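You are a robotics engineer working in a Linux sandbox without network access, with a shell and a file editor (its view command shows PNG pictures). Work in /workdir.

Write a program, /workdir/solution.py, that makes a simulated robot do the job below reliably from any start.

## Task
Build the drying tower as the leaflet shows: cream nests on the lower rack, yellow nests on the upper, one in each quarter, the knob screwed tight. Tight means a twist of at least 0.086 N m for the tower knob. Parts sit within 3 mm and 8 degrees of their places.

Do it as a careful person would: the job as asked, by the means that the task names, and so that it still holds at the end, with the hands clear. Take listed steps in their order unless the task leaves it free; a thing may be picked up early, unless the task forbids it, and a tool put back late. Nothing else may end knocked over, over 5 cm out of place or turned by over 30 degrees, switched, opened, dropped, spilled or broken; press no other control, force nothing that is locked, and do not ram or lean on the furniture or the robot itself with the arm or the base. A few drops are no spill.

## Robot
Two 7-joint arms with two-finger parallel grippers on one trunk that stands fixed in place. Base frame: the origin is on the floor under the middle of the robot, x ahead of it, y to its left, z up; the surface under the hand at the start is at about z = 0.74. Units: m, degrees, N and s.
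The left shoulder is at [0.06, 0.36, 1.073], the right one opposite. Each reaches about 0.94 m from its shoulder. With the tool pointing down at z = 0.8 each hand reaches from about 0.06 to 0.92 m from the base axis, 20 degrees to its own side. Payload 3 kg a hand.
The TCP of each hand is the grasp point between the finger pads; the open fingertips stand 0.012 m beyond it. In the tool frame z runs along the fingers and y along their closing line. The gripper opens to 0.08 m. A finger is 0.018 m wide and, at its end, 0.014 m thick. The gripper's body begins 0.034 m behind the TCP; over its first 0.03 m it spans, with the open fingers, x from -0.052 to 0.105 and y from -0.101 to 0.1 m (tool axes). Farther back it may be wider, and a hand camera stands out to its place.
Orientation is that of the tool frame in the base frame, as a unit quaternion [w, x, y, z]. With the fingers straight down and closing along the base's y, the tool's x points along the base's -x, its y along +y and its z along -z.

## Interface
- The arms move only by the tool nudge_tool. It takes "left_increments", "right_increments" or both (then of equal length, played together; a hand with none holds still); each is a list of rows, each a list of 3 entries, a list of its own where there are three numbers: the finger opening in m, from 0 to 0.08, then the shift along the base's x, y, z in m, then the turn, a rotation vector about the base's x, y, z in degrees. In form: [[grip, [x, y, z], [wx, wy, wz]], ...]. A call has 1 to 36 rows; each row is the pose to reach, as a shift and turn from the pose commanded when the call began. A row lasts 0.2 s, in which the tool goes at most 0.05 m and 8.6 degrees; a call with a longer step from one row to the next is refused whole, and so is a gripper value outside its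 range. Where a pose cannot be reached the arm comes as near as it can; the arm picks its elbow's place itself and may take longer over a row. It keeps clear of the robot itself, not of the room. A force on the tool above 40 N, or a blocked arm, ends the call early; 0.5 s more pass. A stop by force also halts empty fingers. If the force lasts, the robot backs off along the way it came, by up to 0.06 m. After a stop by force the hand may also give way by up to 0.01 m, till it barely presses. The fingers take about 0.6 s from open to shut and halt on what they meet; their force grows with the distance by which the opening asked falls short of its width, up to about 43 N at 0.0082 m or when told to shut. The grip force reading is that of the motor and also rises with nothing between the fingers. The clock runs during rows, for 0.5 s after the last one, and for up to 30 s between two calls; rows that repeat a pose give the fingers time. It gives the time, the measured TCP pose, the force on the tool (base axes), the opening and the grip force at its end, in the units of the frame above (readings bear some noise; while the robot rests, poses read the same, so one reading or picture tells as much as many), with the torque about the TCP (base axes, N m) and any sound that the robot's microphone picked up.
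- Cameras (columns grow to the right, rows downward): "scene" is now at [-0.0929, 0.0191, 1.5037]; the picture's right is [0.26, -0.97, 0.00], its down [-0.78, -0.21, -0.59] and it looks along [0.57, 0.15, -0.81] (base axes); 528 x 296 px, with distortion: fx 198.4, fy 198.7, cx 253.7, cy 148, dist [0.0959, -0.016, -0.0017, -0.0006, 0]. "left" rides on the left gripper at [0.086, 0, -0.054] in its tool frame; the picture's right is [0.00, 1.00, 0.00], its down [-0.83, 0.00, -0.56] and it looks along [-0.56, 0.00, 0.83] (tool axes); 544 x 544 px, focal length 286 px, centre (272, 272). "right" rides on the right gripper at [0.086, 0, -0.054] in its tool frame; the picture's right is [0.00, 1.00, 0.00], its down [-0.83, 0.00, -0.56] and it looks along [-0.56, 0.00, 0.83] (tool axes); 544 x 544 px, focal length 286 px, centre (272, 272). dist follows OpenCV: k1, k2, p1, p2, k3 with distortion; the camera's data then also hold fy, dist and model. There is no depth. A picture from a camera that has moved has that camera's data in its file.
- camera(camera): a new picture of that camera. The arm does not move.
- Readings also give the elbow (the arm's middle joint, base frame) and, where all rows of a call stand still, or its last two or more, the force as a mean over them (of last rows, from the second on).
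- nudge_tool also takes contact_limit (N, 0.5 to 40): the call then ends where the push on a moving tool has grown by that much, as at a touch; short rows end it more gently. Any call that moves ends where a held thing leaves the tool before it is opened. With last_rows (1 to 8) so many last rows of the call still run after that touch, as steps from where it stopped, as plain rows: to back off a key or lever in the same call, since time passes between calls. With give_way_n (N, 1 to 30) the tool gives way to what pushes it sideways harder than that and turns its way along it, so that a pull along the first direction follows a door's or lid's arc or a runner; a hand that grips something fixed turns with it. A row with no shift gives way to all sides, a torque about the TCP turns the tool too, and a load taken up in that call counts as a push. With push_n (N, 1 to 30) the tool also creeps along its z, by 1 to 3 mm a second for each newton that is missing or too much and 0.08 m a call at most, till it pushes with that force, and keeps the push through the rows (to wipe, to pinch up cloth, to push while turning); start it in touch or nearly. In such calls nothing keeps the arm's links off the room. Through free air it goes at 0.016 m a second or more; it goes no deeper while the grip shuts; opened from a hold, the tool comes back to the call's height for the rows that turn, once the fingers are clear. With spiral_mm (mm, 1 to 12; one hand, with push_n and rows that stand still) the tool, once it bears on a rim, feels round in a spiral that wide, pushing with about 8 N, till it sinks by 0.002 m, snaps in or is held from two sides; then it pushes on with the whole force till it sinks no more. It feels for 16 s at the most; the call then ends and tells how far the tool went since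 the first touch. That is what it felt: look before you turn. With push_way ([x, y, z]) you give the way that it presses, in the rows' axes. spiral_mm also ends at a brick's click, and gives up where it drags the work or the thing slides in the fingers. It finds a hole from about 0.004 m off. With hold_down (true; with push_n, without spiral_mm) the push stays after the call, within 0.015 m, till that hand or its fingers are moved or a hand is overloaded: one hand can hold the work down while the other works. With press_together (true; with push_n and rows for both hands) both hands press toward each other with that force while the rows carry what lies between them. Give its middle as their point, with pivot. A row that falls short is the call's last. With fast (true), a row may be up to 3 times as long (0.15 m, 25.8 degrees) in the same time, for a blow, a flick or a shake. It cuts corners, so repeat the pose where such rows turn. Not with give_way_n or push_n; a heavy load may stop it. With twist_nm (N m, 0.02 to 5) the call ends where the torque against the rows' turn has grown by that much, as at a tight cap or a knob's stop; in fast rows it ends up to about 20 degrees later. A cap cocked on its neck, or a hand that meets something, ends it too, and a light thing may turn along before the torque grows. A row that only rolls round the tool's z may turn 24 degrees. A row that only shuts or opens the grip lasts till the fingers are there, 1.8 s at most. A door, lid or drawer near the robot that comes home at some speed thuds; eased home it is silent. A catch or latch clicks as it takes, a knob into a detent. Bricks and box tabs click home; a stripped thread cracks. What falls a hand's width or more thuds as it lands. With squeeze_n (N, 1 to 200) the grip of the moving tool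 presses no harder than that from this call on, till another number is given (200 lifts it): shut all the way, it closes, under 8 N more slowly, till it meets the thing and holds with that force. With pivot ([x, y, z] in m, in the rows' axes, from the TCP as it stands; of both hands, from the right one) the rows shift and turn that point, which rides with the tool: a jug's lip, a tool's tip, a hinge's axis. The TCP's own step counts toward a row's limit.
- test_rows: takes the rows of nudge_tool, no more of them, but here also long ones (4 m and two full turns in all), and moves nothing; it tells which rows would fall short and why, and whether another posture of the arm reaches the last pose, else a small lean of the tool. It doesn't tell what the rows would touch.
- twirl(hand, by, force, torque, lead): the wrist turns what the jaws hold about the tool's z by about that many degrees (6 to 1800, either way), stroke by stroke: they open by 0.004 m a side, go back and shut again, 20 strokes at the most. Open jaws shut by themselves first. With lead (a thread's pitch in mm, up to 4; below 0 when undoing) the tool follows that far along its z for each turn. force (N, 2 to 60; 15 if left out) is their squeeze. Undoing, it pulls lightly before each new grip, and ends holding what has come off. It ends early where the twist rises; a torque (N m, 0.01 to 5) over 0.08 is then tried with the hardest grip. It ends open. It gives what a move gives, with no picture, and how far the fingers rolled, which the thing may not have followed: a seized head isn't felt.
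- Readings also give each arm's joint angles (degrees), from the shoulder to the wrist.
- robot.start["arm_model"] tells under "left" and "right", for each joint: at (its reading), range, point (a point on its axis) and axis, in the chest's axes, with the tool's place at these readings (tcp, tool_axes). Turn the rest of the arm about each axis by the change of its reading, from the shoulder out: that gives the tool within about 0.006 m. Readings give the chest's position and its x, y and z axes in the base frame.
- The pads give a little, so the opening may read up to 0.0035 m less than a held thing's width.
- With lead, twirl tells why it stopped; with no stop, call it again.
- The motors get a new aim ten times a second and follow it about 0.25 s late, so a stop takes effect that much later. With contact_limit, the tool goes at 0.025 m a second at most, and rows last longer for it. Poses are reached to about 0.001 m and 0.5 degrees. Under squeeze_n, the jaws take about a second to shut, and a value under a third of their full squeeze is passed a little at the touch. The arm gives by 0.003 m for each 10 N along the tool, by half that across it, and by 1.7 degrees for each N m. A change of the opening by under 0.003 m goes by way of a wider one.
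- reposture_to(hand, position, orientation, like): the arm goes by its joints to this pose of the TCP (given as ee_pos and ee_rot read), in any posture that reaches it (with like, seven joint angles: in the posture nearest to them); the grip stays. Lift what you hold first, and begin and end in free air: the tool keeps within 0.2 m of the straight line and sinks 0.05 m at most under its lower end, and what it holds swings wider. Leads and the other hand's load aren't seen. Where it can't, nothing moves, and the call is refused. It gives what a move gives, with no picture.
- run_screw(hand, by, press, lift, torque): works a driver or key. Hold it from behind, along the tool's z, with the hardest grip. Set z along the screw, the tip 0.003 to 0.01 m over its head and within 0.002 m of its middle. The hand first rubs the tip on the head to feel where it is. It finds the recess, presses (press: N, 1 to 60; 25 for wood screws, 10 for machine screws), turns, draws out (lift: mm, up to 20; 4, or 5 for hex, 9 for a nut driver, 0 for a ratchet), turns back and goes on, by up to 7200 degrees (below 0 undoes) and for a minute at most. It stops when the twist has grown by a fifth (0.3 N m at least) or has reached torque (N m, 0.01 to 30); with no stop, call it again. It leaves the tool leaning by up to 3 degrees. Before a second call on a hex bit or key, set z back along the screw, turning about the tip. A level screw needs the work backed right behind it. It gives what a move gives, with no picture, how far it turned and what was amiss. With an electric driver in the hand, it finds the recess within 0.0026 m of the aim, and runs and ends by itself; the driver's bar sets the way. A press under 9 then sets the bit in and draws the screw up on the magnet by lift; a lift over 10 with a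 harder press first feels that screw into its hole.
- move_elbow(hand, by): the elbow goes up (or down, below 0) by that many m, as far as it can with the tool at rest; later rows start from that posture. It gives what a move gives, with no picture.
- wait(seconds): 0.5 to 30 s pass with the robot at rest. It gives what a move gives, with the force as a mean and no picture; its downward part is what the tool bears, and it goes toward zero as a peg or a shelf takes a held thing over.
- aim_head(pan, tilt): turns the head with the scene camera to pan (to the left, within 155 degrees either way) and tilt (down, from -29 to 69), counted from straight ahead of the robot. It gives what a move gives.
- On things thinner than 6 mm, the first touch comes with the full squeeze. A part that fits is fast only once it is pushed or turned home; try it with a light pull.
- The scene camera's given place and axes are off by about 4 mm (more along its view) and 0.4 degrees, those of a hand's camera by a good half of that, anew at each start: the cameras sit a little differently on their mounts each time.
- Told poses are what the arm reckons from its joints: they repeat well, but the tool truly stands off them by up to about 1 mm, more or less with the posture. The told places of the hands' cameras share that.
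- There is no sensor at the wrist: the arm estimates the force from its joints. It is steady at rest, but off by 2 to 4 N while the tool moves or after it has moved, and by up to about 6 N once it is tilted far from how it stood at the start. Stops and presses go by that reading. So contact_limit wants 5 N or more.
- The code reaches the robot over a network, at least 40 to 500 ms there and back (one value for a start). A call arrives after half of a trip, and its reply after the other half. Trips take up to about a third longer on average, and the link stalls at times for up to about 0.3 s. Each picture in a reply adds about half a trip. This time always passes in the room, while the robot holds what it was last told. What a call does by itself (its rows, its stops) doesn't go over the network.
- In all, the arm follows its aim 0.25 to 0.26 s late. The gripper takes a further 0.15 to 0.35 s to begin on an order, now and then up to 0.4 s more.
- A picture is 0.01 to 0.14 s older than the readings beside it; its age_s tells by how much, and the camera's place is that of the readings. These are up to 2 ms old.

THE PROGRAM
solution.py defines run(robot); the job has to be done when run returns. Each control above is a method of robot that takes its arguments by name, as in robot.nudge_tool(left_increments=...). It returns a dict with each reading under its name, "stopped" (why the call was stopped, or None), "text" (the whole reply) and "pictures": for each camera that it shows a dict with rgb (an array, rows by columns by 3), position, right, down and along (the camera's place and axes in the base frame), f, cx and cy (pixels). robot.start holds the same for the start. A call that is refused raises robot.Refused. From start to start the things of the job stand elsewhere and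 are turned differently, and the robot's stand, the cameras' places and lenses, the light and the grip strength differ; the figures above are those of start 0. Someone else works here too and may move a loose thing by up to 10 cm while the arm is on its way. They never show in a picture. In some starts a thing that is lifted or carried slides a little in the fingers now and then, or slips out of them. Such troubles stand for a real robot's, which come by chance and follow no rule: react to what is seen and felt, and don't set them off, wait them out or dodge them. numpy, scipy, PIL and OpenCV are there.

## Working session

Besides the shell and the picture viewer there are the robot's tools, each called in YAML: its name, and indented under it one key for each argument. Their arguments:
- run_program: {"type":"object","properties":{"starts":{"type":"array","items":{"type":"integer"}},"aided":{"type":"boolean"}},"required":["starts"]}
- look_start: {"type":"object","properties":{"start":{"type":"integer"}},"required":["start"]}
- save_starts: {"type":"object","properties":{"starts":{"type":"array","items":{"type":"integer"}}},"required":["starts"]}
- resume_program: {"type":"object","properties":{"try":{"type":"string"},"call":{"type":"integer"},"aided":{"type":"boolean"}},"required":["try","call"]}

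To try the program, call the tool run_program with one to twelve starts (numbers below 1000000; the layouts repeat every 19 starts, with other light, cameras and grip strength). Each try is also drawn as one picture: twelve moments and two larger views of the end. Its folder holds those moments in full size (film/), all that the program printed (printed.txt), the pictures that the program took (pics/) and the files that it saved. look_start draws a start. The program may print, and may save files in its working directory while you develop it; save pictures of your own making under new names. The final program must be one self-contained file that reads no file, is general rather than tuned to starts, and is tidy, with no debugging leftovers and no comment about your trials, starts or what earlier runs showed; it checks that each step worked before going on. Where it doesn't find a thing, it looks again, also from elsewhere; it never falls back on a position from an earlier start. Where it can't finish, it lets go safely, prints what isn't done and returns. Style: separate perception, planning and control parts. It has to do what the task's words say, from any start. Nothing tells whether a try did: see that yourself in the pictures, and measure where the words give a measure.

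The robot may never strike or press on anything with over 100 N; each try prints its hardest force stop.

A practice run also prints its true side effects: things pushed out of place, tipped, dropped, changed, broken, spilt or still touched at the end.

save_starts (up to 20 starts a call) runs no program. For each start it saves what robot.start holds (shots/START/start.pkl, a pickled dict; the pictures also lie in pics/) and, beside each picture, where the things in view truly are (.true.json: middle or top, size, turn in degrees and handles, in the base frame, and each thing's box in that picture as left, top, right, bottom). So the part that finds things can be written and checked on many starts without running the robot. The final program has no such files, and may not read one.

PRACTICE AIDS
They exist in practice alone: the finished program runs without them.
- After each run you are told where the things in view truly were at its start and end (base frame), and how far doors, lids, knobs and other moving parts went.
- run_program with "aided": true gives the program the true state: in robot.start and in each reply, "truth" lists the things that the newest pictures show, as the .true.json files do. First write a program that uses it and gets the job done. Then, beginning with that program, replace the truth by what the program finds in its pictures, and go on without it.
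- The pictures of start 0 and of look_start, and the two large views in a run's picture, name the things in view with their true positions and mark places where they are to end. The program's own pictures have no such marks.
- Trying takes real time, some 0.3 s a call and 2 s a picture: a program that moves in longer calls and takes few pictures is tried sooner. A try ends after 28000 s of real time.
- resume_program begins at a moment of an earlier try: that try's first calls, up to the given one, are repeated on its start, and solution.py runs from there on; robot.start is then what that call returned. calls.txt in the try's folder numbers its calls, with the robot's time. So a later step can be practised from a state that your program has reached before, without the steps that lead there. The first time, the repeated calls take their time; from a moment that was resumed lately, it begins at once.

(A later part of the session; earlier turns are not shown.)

```bash
cd /workdir && wc -l src/*.py && cat src/0_head.py src/1_perception.py
```

```text
  131 src/0_head.py
  496 src/1_perception.py
  548 src/2_planning.py
  141 src/3_control.py
  467 src/4_job.py
 1783 total
"""Builds the drying tower: foot, rack, four cream nests, spacer, rack, four yellow nests, knob.

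The file has five parts: the kit, perception, planning, control and the job itself.
Lengths are in metres and angles in degrees, in the robot's base frame unless noted.
"""
from dataclasses import dataclass, field, replace
from itertools import combinations, product

import cv2
import numpy as np
from scipy.optimize import least_squares
from scipy.spatial.transform import Rotation

# ======================================================================================
# The kit
# ======================================================================================

TABLE = 0.74
UP = np.array([0.0, 0.0, 1.0])


@dataclass(frozen=True, eq=False)
class Kind:
    """A sort of part: how it looks and how it is gripped."""
    name: str
    count: int
    body: tuple       # stacked cylinders as (radius, bottom, top) over the part's underside
    grip_z: float     # height of the TCP over the underside
    width: float      # between the shut fingers
    opening: float    # of the fingers on their way down
    squeeze: float    # N

    @property
    def radius(self):
        return max(r for r, _, _ in self.body)

    @property
    def height(self):
        return max(top for _, _, top in self.body)


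FOOT = Kind('foot', 1, ((0.070, 0.0025, 0.016), (0.062, 0.0, 0.024)), 0.086, 0.010, 0.050, 35)
RACK = Kind('rack', 2, ((0.090, 0.0, 0.020),), 0.020, 0.027, 0.050, 25)
CREAM = Kind('cream nest', 4, ((0.0255, 0.004, 0.0135), (0.023, 0.0, 0.016)), 0.0155, 0.050, 0.068, 3)
YELLOW = replace(CREAM, name='yellow nest')
SPACER = Kind('spacer', 1, ((0.0128, 0.0, 0.034),), 0.033, 0.025, 0.046, 15)
KNOB = Kind('knob', 1, ((0.0103, 0.0, 0.017), (0.017, 0.017, 0.0295), (0.0126, 0.017, 0.034)),
            0.026, 0.0335, 0.054, 15)
ROD = Kind('rod', 0, ((0.005, 0.024, 0.111),), 0, 0, 0, 0)      # fixed in the foot
KINDS = (FOOT, RACK, CREAM, YELLOW, SPACER, KNOB)
NESTS = (CREAM, YELLOW)
LEAFLET_ORDER = (FOOT, RACK, *[CREAM] * 4, SPACER, RACK, *[YELLOW] * 4, KNOB)

ROD_TIP = TABLE + ROD.height
THREAD_PITCH_MM = 1.25
TIGHT_TWIST = 0.14            # N m: well over what counts as tight, and under what turns the whole tower
RACK_INSIDE, RACK_FLOOR, HUB_RADIUS = 0.0844, 0.0045, 0.0145
SPOKE_HALF_WIDTH, SPOKE_TOP = 0.0025, 0.0105
NEST_CIRCLE = 0.0525          # the leaflet has the nests this far out, midway between two spokes


@dataclass(eq=False)
class Part:
    """A part with the place of its underside's middle and its orientation."""
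    kind: Kind
    pos: np.ndarray
    rot: Rotation = field(default_factory=Rotation.identity)

    @property
    def xy(self):
        return self.pos[:2]

    @property
    def yaw(self):
        return yaw_of(self.rot.apply([1, 0, 0]))

    @property
    def axis(self):
        return self.rot.apply(UP)

    @property
    def middle(self):
        return self.pos + self.axis * self.kind.height / 2

    @property
    def tilt(self):
        return np.degrees(np.arccos(np.clip(self.axis[2], -1, 1)))

    @property
    def askew(self):
        return self.tilt > 2

    @property
    def span(self):
        """The heights of its lowest and highest points."""
        sin, cos = np.hypot(*self.axis[:2]), self.axis[2]
        rims = [self.pos[2] + z * cos + side * radius * sin
                for radius, *ends in self.kind.body for z in ends for side in (-1, 1)]
        return min(rims), max(rims)


def turn(yaw):
    return Rotation.from_euler('z', yaw, degrees=True)


def tip(yaw, tilt):
    """Tips the upright by tilt toward the heading yaw."""
    return Rotation.from_euler('ZY', [yaw, tilt], degrees=True)


def heading(yaw):
    return np.array([np.cos(np.radians(yaw)), np.sin(np.radians(yaw))])


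def yaw_of(vector):
    return np.degrees(np.arctan2(vector[1], vector[0]))


def wrap(angle, period=360):
    return (angle + period / 2) % period - period / 2


def apart(a, b):
    """Level distance between points, or arrays of them."""
    return np.linalg.norm(np.asarray(a)[..., :2] - np.asarray(b)[..., :2], axis=-1)


def at_height(xy, z):
    return np.array([xy[0], xy[1], z])


# ======================================================================================
# Perception
# ======================================================================================

def ramp(value, zero, one):
    return np.clip((value - zero) / (one - zero), 0, 1)


# How much a pixel looks like each part, from log(red/green) and log(blue/green) counted from
# the table's paint. A rack is known by its mesh.
COLOURS = {
    FOOT: lambda r, b: ramp(r, 0.17, 0.37) * ramp(r, 0.85, 0.70) * ramp(b, -0.55, -0.35) * ramp(b, 0.30, 0.18),
    RACK: lambda r, b: ramp(r + b, 0.50, 1.00) * ramp(r, 0.40, 0.55) * ramp(r - b, 1.10, 0.90),
    CREAM: lambda r, b: ramp(r, 0.12, 0.21) * ramp(r, 0.42, 0.30) * ramp(b, -0.26, -0.14) * ramp(b, 0.20, 0.10),
    YELLOW: lambda r, b: ramp(b, -0.45, -0.95) * ramp(r, 0.15, 0.30),
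    SPACER: lambda r, b: ramp(b, -0.12, -0.32) * ramp(r, 0.28, 0.10),
    KNOB: lambda r, b: ramp(r, 0.55, 0.85) * ramp(r - b, 0.60, 0.85) * ramp(b, -0.40, -0.20),
    'table': lambda r, b: ramp(r, 0.20, 0.12) * ramp(r, -0.25, -0.15) * ramp(np.abs(b), 0.22, 0.14),
}

AREA_CORNER, AREA_SIZE = np.array([0.15, -0.65]), np.array([0.95, 1.45])      # where the hands can work


@dataclass
class Lens:
    """What is learnt about one hand camera: its shift and turn on the mount, and its colour cast."""
    mount: np.ndarray = field(default_factory=lambda: np.zeros(6))
    paint: np.ndarray = field(default_factory=lambda: np.zeros(2))


class View:
    """One picture of a hand camera, with its geometry."""

    def __init__(self, picture, lens, tcp, opening):
        self.lens, self.tcp = lens, tcp
        self.focal = float(picture['f'])
        self.centre = np.array([picture['cx'], picture['cy']]) - 0.5
        self.told_origin = np.array(picture['position'], float)
        axes = np.array([picture['right'], picture['down'], picture['along']], float).T
        self.told_axes = Rotation.from_matrix(axes).as_matrix()
        rgb = np.asarray(picture['rgb'], np.float32)[..., :3]
        self.light = np.log(rgb.sum(2) + 12)
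        logs = np.log(cv2.GaussianBlur(rgb, (0, 0), 0.9) + 3)
        self.chroma = logs[..., [0, 2]] - logs[..., [1]]
        self.chroma[rgb[..., :2].min(2) >= 245] = (0.08, -0.22)      # overexposed: of all parts only cream gets so bright
        rows, columns = np.indices(self.light.shape)
        down, side = (rows - self.centre[1]) / self.focal, np.abs(columns - self.centre[0]) / self.focal
        between_fingers = side < (opening / 2 - 0.004) / 0.108
        self.clear = (down < 0.22) | (between_fingers & (down < 0.70))
        self.shades = {}
        self.set_mount(lens.mount)

    def set_mount(self, mount, sway=np.zeros(6)):
        """Places the camera; sway is a shift and turn of the whole hand from its told pose."""
        lean = Rotation.from_rotvec(sway[3:]).as_matrix()
        self.axes = lean @ self.told_axes @ Rotation.from_rotvec(mount[3:]).as_matrix()
        self.origin = self.tcp + sway[:3] + lean @ (self.told_origin + self.told_axes @ mount[:3] - self.tcp)

    def shade(self, colour):
        if colour not in self.shades:
            red, blue = np.moveaxis(self.chroma - self.lens.paint, 2, 0)
            self.shades[colour] = COLOURS[colour](red, blue).astype(np.float32)
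        return self.shades[colour]

    def small_parts(self):
        """Where nests, spacer or knob are, any of which may hide a rack."""
        if 'small' not in self.shades:
            blobs = (sum(self.shade(kind) for kind in (CREAM, YELLOW, SPACER, KNOB)) > 0.6).astype(np.uint8)
            self.shades['small'] = cv2.dilate(cv2.morphologyEx(blobs, cv2.MORPH_OPEN, disc(5)), disc(2)) > 0
        return self.shades['small']

    def project(self, points):
        local = (points - self.origin) @ self.axes
        return local[..., :2] / np.maximum(local[..., 2:], 1e-3) * self.focal + self.centre

    def rays(self, pixels):
        flat = (pixels - self.centre) / self.focal
        rays = np.concatenate([flat, np.ones_like(flat[..., :1])], -1) @ self.axes.T
        return rays / np.linalg.norm(rays, axis=-1, keepdims=True)

    def on_table(self, pixels):
        rays = self.rays(pixels)
        return self.origin + rays * (TABLE - self.origin[2]) / rays[..., 2:]

    def sample(self, image, points):
        """The image's values at a grid of points in space; zero outside the picture."""
        pixels = self.project(points).astype(np.float32)
        return cv2.remap(image.astype(np.float32), pixels[..., 0], pixels[..., 1], cv2.INTER_LINEAR)


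def level_grid(corner, size, cell, z):
    """Points of a level grid, indexed [x, y]."""
    x, y = np.meshgrid(*(c + np.arange(0, s, cell) for c, s in zip(corner, size)), indexing='ij')
    return np.dstack([x, y, np.full_like(x, z)])


def disc(radius):
    return cv2.getStructuringElement(cv2.MORPH_ELLIPSE, (2 * round(radius) + 1,) * 2)


# ---- Camera calibration from the table's own pattern ----

def measure_paint(views):
    chroma = np.concatenate([view.chroma[view.clear][::7] for view in views])
    return np.median(chroma[(chroma[:, 0] < 0) & (np.abs(chroma[:, 1] + 0.25) < 0.3)], axis=0)


def table_matches(views):
    """Pixels that show the same speck of the table top, for each pair of views."""
    corner, cell = views[0].tcp[:2] - 0.3, 0.001
    grid = level_grid(corner, (0.6, 0.6), cell, TABLE)
    plans = []
    for view in views:
        light = view.sample(view.light, grid)
        specks = cv2.GaussianBlur(light, (0, 0), 1.2) - cv2.GaussianBlur(light, (0, 0), 6)
        bare = (view.sample(view.shade('table') * view.clear, grid) > 0.5).astype(np.uint8)
        bare = cv2.erode(cv2.morphologyEx(bare, cv2.MORPH_CLOSE, disc(6)), disc(14))
        plans.append((np.clip(128 + 600 * specks, 0, 255).astype(np.uint8), bare))
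    matches = []
    for i, j in combinations(range(len(views)), 2):
        (first, bare_first), (second, bare_second) = plans[i], plans[j]
        start = cv2.goodFeaturesToTrack(first, 60, 0.01, 12, mask=bare_first & bare_second, blockSize=9)
        if start is None:
            continue
        there, found, _ = cv2.calcOpticalFlowPyrLK(first, second, start, None, maxLevel=2)
        back, returned, _ = cv2.calcOpticalFlowPyrLK(second, first, there, None, maxLevel=2)
        good = (found & returned).ravel().astype(bool) & (apart(back, start).ravel() < 0.3)
        spots = [np.c_[corner + p[good, 0, ::-1] * cell, np.full(good.sum(), TABLE)] for p in (start, there)]
        matches.append((i, j, views[i].project(spots[0]), views[j].project(spots[1])))
    return matches


def calibrate(views):
    """Sets the lens that these views share. Returns the median miss of the matches, in pixels."""
    lens = views[0].lens
    lens.paint = measure_paint(views)
    stand = [next(k for k, other in enumerate(views) if np.linalg.norm(other.tcp - view.tcp) < 0.01)
             for view in views]
    spread = np.r_[[0.004] * 3, [0.006] * 3, np.tile([0.0006] * 3 + [0.003] * 3, max(stand) + 1)]
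    errors = np.zeros(len(spread))

    def misses(errors):
        values = (errors * spread).reshape(-1, 6)
        for view, k in zip(views, stand):
            view.set_mount(values[0], values[1 + k])
        return np.concatenate([(views[j].project(views[i].on_table(a)) - b).ravel() for i, j, a, b in matches])

    def residuals(errors):
        scaled = misses(errors) / tolerance
        return np.r_[0.4 * np.sign(scaled) * np.sqrt(np.log1p(scaled ** 2)), errors]

    for view in views:
        view.shades.clear()
    for tolerance in (2.0, 0.5, 0.3):
        matches = table_matches(views)
        if sum(len(match[2]) for match in matches) < 40:
            return np.inf
        errors = least_squares(residuals, errors, max_nfev=20).x
        miss = np.median(np.abs(misses(errors)))
    lens.mount = (errors * spread)[:6]
    for view in views:
        view.set_mount(lens.mount)
    return miss


# ---- Parts: their outlines along the camera's rays, and fitting these to a picture ----

def in_frame_of(part, view, rays):
    axes = part.rot.as_matrix()
    return (view.origin - part.pos) @ axes, rays @ axes


def off_cylinder(origin, rays, radius, bottom, top):
    """By how much each ray misses a cylinder round the z axis; negative where it hits."""
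    (x, y, z), (dx, dy, dz) = origin - UP * (bottom + top) / 2, rays.T
    sin, cos = np.hypot(dx, dy) + 1e-9, np.abs(dz) + 1e-9
    across = np.abs(x * dy - y * dx) / sin
    along = np.abs(z * sin - (x * dx + y * dy) * dz / sin) - sin * (top - bottom) / 2
    off_rim = np.hypot(np.maximum(along, 0) / cos, across) - radius
    off_end = np.maximum(across - radius, along - cos * np.sqrt(np.maximum(radius ** 2 - across ** 2, 0)))
    return np.where(np.abs(off_rim) < np.abs(off_end), off_rim, off_end)


def off_body(part, view, rays):
    origin, rays = in_frame_of(part, view, rays)
    return np.min([off_cylinder(origin, rays, *cylinder) for cylinder in part.kind.body], axis=0)


def off_colour(part, view, rays):
    """By how much each ray misses what is seen of the part in its own colour."""
    if part.kind is not RACK:
        return off_body(part, view, rays)
    origin, rays = in_frame_of(part, view, rays)
    slope = rays[:, :2] / np.minimum(rays[:, 2:], -1e-6)
    floor, spokes, rim = (origin[:2] + slope * (z - origin[2]) for z in (RACK_FLOOR, SPOKE_TOP, RACK.height))
    off_spokes = np.maximum(np.minimum(floor, spokes), -np.maximum(floor, spokes)).min(1) - SPOKE_HALF_WIDTH
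    return np.max([np.hypot(*floor.T) - RACK_INSIDE, np.hypot(*rim.T) - RACK_INSIDE,
                   -off_cylinder(origin, rays, HUB_RADIUS, RACK_FLOOR, RACK.height), -off_spokes], axis=0)


@dataclass
class Patch:
    """The usable pixels round a part in one picture."""
    view: View
    rays: np.ndarray
    colour: np.ndarray
    table: np.ndarray
    seen: float       # share of the part that is in the picture and not hidden

    def near_outline(self, part, reach):
        near = np.flatnonzero(np.abs(off_colour(part, self.view, self.rays)) < reach)
        near = near[::len(near) // 3000 + 1]
        return Patch(self.view, self.rays[near], self.colour[near], self.table[near], self.seen)

    def misfit(self, part, blur):
        return 0.5 - 0.5 * np.tanh(off_colour(part, self.view, self.rays) / blur) - self.colour

    def rate(self, part, edge):
        """The part's match, share seen and share of table round it."""
        off, outline = off_colour(part, self.view, self.rays), off_body(part, self.view, self.rays)
        inside, outside = (off < -edge) & (off > -0.008), (off > edge) & (off < 0.004 + edge)
        return (share(self.colour, inside) - share(self.colour, outside), self.seen,
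                share(self.table, (outline > 0.003) & (outline < 0.012)))


def share(values, where):
    return values[where].mean() if where.any() else 0.0


def patch_round(part, view, covers):
    reach = part.kind.radius + 0.015
    box = part.rot.apply(list(product((-reach, reach), (-reach, reach), (-0.01, part.kind.height + 0.01)))) + part.pos
    corners = np.clip(view.project(box), -300, 850)
    low, high = corners.min(0).astype(int), corners.max(0).astype(int) + 1
    step = max(1, int(np.sqrt(np.prod(high - low) / 15000)))
    pixels = np.mgrid[low[0]:high[0]:step, low[1]:high[1]:step].reshape(2, -1).T
    rays = view.rays(pixels)
    inside = np.clip(pixels, 0, np.array(view.clear.shape[::-1]) - 1)
    index = inside[:, 1], inside[:, 0]
    usable = (inside == pixels).all(1) & view.clear[index]
    for cover in covers:
        usable &= off_body(cover, view, rays) > 0.002
    body = off_body(part, view, rays) < 0
    seen = (body & usable).sum() / max(body.sum(), 1)
    if part.kind is RACK:
        usable &= ~view.small_parts()[index]
    return Patch(view, rays[usable], view.shade(part.kind)[index][usable], view.shade('table')[index][usable], seen)


@dataclass
class Sighting:
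    part: Part
    match: float      # 1 where the colour fills the outline and ends at it
    seen: float
    on_table: float   # share of table top round the outline
    distance: float

    @property
    def good(self):
        return self.match > 0.72 and self.seen > 0.3

    def bears_out(self, part, within):
        """Whether a part that was expected is there."""
        return self.match > 0.5 and self.seen > 0.2 and np.linalg.norm(self.part.pos - part.pos) < within


def quality(sighting):
    return sighting.match + 0.3 * sighting.seen - 0.3 * sighting.distance


# The ways in which a guess may be off, as rows of a likely shift and turn in the base frame.
MOVES = np.diag([0.01, 0.01, 0.01, 0.15, 0.15, 0.15])
UP_AND_DOWN = MOVES[[2]]


def level_moves(kind):
    return MOVES[[0, 1, 5] if kind is RACK else [0, 1]]


def moved(part, change):
    rot = Rotation.from_rotvec(change[3:]) * part.rot
    return Part(part.kind, part.middle + change[:3] - rot.apply(UP) * part.kind.height / 2, rot)


def fit(part, *views, covers=(), moves=None):
    """Moves a guess till its outline fits the pictures. Covers are parts that may hide it."""
    moves = level_moves(part.kind) if moves is None else moves
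    guess, amounts = part, np.zeros(len(moves))
    distance = max(np.linalg.norm(part.pos - view.origin) for view in views)
    pixel = distance / views[0].focal
    for blur in (0.003, 0.0015, max(0.0005, pixel)):
        patches = [patch_round(part, view, covers) for view in views]
        edges = [patch.near_outline(part, 4 * blur) for patch in patches]
        if min(len(edge.rays) for edge in edges) < 30:
            return Sighting(part, 0, 0, 0, distance)

        def residuals(amounts):
            trial = moved(guess, amounts @ moves)
            return np.concatenate([edge.misfit(trial, blur) for edge in edges] + [0.5 * amounts])

        amounts = least_squares(residuals, amounts, loss='soft_l1', f_scale=0.3, xtol=1e-3, max_nfev=15).x
        part = moved(guess, amounts @ moves)
    return Sighting(part, *np.mean([patch.rate(part, max(0.001, pixel)) for patch in patches], axis=0), distance)


def rod_shows(rack, view):
    """Whether the rod stands out of a held rack's hub, hiding the mesh behind it."""
    heights = RACK.height + np.linspace(0.006, 0.011, 6)
    points = rack.pos + np.outer(heights, rack.rot.apply(UP))
    return view.sample(view.shade(RACK), points[None]).mean() < 0.4


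def with_spokes(part, view):
    """A rack turned about its axis so that its spokes lie as in the picture; any other part as it is."""
    if part.kind is not RACK:
        return part
    angles, radii = np.meshgrid(np.radians(np.arange(360)), np.arange(0.022, 0.07, 0.002))
    ring = np.dstack([radii * np.cos(angles), radii * np.sin(angles), np.full_like(radii, 0.007)])
    ring = part.pos + ring @ part.rot.as_matrix().T
    wood = view.sample((1 - view.shade(RACK)) * view.clear * ~view.small_parts(), ring).reshape(-1, 90).sum(0)
    return replace(part, rot=part.rot * turn(np.argmax(sum(np.roll(wood, k) for k in range(-3, 4)))))


def detect(kind, view, base=TABLE, covers=()):
    """All sightings of such parts that stand at the height base."""
    cell = 0.0025
    grid = level_grid(AREA_CORNER, AREA_SIZE, cell, base + kind.height / 2)
    colour = view.sample(view.shade(kind) * view.clear, grid)
    inner, outer = disc(kind.radius / cell), disc(kind.radius / cell * 1.4)
    within, whole = (cv2.filter2D(colour, -1, kernel.astype(np.float32), borderType=cv2.BORDER_CONSTANT)
                     for kernel in (inner, outer))
    score = within / inner.sum() - (whole - within) / (outer.sum() - inner.sum())
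    sightings = []
    for _ in range(kind.count + 3):
        peak = np.unravel_index(np.argmax(score), score.shape)
        if score[peak] < 0.3:
            break
        score[apart(grid, grid[peak]) < 1.5 * kind.radius + 0.005] = 0
        sighting = fit(with_spokes(Part(kind, at_height(grid[peak], base)), view), view, covers=covers)
        if sighting.good:
            sightings.append(sighting)
    return sightings


def support(part, views, covers):
    """How well a part matches in all pictures that should show it, the nearer and fuller counting more."""
    sightings = [fit(part, view, covers=covers) for view in views if patch_round(part, view, covers).seen > 0.4]
    weights = [sighting.seen ** 4 / sighting.distance ** 2 for sighting in sightings]
    matches = [sighting.match * (apart(sighting.part.pos, part.pos) < 0.015) for sighting in sightings]
    return np.dot(matches, weights) / sum(weights) if sum(weights) else 0.0


def confirmed(sightings, views, covers):
    """The parts that the other pictures bear out, best first."""
    parts = []
    for sighting in sorted(sightings, key=quality, reverse=True):
        part = sighting.part
        if all(other.kind is not part.kind or np.linalg.norm(other.pos - part.pos) > 0.018 for other in parts):
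            parts.append(part)
    rated = sorted(((support(part, views, covers), part) for part in parts), key=lambda pair: -pair[0])
    return [part for rating, part in rated if rating > 0.68]


def find_on_table(kind, views, covers):
    sightings = [sighting for view in views for sighting in detect(kind, view, covers=covers)]
    return confirmed([sighting for sighting in sightings if sighting.on_table > 0.3], views, covers)


def find_in_rack(kind, rack, views, covers):
    sightings = [sighting for view in views for sighting in detect(kind, view, rack.pos[2] + RACK_FLOOR, covers)]
    inside = RACK_INSIDE - kind.radius + 0.008
    return confirmed([sighting for sighting in sightings if apart(sighting.part.pos, rack.pos) < inside], views, covers)


# ---- Parts that have fallen, and may lie any way up on anything ----

def colour_votes(kind, views, known, corner, size, cell):
    """Points in space, with how much the pictures show there of a part's colour that the known parts do not explain."""
    grids = [level_grid(corner, size, cell, TABLE + z) for z in np.arange(0.01, 0.14, 2 * cell)]
    kernel = disc(0.6 * kind.radius / cell).astype(np.float32)
    votes, voters = np.zeros((2, len(grids), *grids[0].shape[:2]), np.float32)
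    for view in views:
        colour = view.shade(kind) * view.clear * ~hidden_by([part for part in known if part.kind is kind], view)
        for level, grid in enumerate(grids):
            votes[level] += cv2.filter2D(view.sample(colour, grid), -1, kernel / kernel.sum())
            voters[level] += view.sample(view.clear, grid)
    return np.reshape(grids, (-1, 3)), (votes / (voters + 0.5)).ravel()


def centre_of_votes(points, votes, reach):
    peak = np.argmax(votes)
    near = (np.linalg.norm(points - points[peak], axis=1) < reach) & (votes > 0.85 * votes[peak])
    return points[near].mean(0)


def likely_spots(kind, views, known, room):
    """Where a missing part may be, within the room that was free while no part was missing."""
    points, votes = colour_votes(kind, views, known, AREA_CORNER, AREA_SIZE, 0.005)
    votes, spots = votes * (room.gap(points) > 0.005), []
    while len(spots) < 3 and votes.max() > 0.35:
        spots.append(centre_of_votes(points, votes, kind.radius + 0.02))
        votes[apart(points, spots[-1]) < kind.radius + 0.03] = 0
    return spots


def find_any_way_up(kind, spot, views, known):
    """The part near a spot, from close pictures that one hand took; or None."""
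    points, votes = colour_votes(kind, views, known, spot[:2] - 0.03, (0.06, 0.06), 0.003)
    votes *= np.abs(points[:, 2] - spot[2]) < 0.04
    if votes.max() < 0.3:
        return None
    middle = spot if kind is RACK else centre_of_votes(points, votes, 0.04)
    tilts = {RACK: (20,), KNOB: (45, 90, 135)}.get(kind, (45, 90))
    rots = [tip(0, 0), tip(0, 180 if kind is KNOB else 0)] + [tip(*way) for way in product(range(0, 360, 60), tilts)]
    covers = [part for part in known if part.kind in (kind, ROD) and apart(part.pos, middle) > 0.012]
    sightings = []
    for rot in rots:
        guess = with_spokes(Part(kind, middle - rot.apply(UP) * kind.height / 2, rot), views[0])
        sightings.append(fit(guess, *views, covers=covers, moves=MOVES))
    found = max(sightings, key=lambda sighting: sighting.match).part
    if found.axis[2] < 0 and kind is not KNOB:      # the others are alike at both ends
        found = Part(kind, found.pos + found.axis * kind.height, found.rot * tip(0, 180))
    sighting = fit(with_spokes(found, views[0]), *views, covers=covers, moves=MOVES)
    if sighting.part.tilt < (3 if kind is RACK else 12):
        upright = Part(kind, sighting.part.middle - UP * kind.height / 2, turn(sighting.part.yaw))
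        sighting = fit(upright, *views, covers=covers, moves=np.vstack([level_moves(kind), UP_AND_DOWN]))
    return sighting.part if sighting.match > 0.55 else None


# ---- Everything else on and round the table ----

def hidden_by(parts, view):
    """The pixels that these parts cover, with a margin."""
    pixels = np.indices(view.clear.shape)[::-1, ::2, ::2].reshape(2, -1).T
    rays = view.rays(pixels)
    hidden = np.zeros(len(rays), np.uint8)
    for part in parts:
        hidden |= off_body(part, view, rays) < 0.006
    size = view.clear.shape[::-1]
    return cv2.resize(hidden.reshape(size[1] // 2, -1), size, interpolation=cv2.INTER_NEAREST) > 0


def accounted_for(view, parts):
    """The pixels that show the table top or one of these parts."""
    return (hidden_by(parts, view) | (view.shade('table') > 0.5)) & view.clear


class Room:
    """Free space, in level slices: what a camera has seen the table through, and all above that."""
    CELL, STEP, LEVELS = 0.005, 0.02, 15

    def __init__(self, views, parts):
        masks = [accounted_for(view, parts) for view in views]
        self.grid = level_grid(AREA_CORNER, AREA_SIZE, self.CELL, TABLE)
        free = np.zeros(self.grid.shape[:2], np.uint8)
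        self.slices = []
        for level in range(self.LEVELS):
            for view, mask in zip(views, masks):
                free |= view.sample(mask, self.grid + UP * level * self.STEP) > 0.5
            free = cv2.morphologyEx(cv2.morphologyEx(free, cv2.MORPH_CLOSE, disc(2)), cv2.MORPH_OPEN, disc(3))
            if level == 0:
                self.bare = self.depth(free)
                free |= self.overhang(free)
            self.slices.append(self.depth(free))
        self.slices = np.array(self.slices + [np.ones(free.shape)])

    def overhang(self, top):
        """The cells that a hand may hang over: a strip round the table, and all on the robot's side."""
        if not top.any():
            return top
        table = cv2.fillConvexPoly(np.zeros_like(top), cv2.convexHull(cv2.findNonZero(top)), 1)
        near_edge = np.median(top.argmax(0)[top.any(0)])
        depth = self.depth(table)
        return ((depth < 0.015) & (depth > -0.05)) | (np.arange(len(top)) < near_edge + 3)[:, None]

    def depth(self, inside):
        """How far each cell is inside a region; negative outside."""
        inner, outer = (cv2.distanceTransform(mask, cv2.DIST_L2, 5) for mask in (inside, 1 - inside))
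        return np.where(inside, inner - 0.5, 0.5 - outer) * self.CELL

    def cell(self, points):
        index = np.rint((points[..., :2] - AREA_CORNER) / self.CELL).astype(int)
        return tuple(np.moveaxis(np.clip(index, 0, np.array(self.bare.shape) - 1), -1, 0))

    def gap(self, points):
        level = np.clip((points[..., 2] - TABLE) // self.STEP, 0, self.LEVELS).astype(int)
        return self.slices[(level, *self.cell(points))]

    def strangers(self, view, parts, xy, reach):
        """Whether the picture shows an unknown thing near a place, where the table was bare."""
        grid = level_grid(xy - reach, (2 * reach, 2 * reach), 0.002, TABLE)
        unknown = view.sample(view.clear & ~accounted_for(view, parts), grid) > 0.5
        unknown &= (self.bare[self.cell(grid)] > 0.015) & (apart(grid, xy) < reach)
        return cv2.erode(unknown.astype(np.uint8), disc(5), borderValue=0).any()
```

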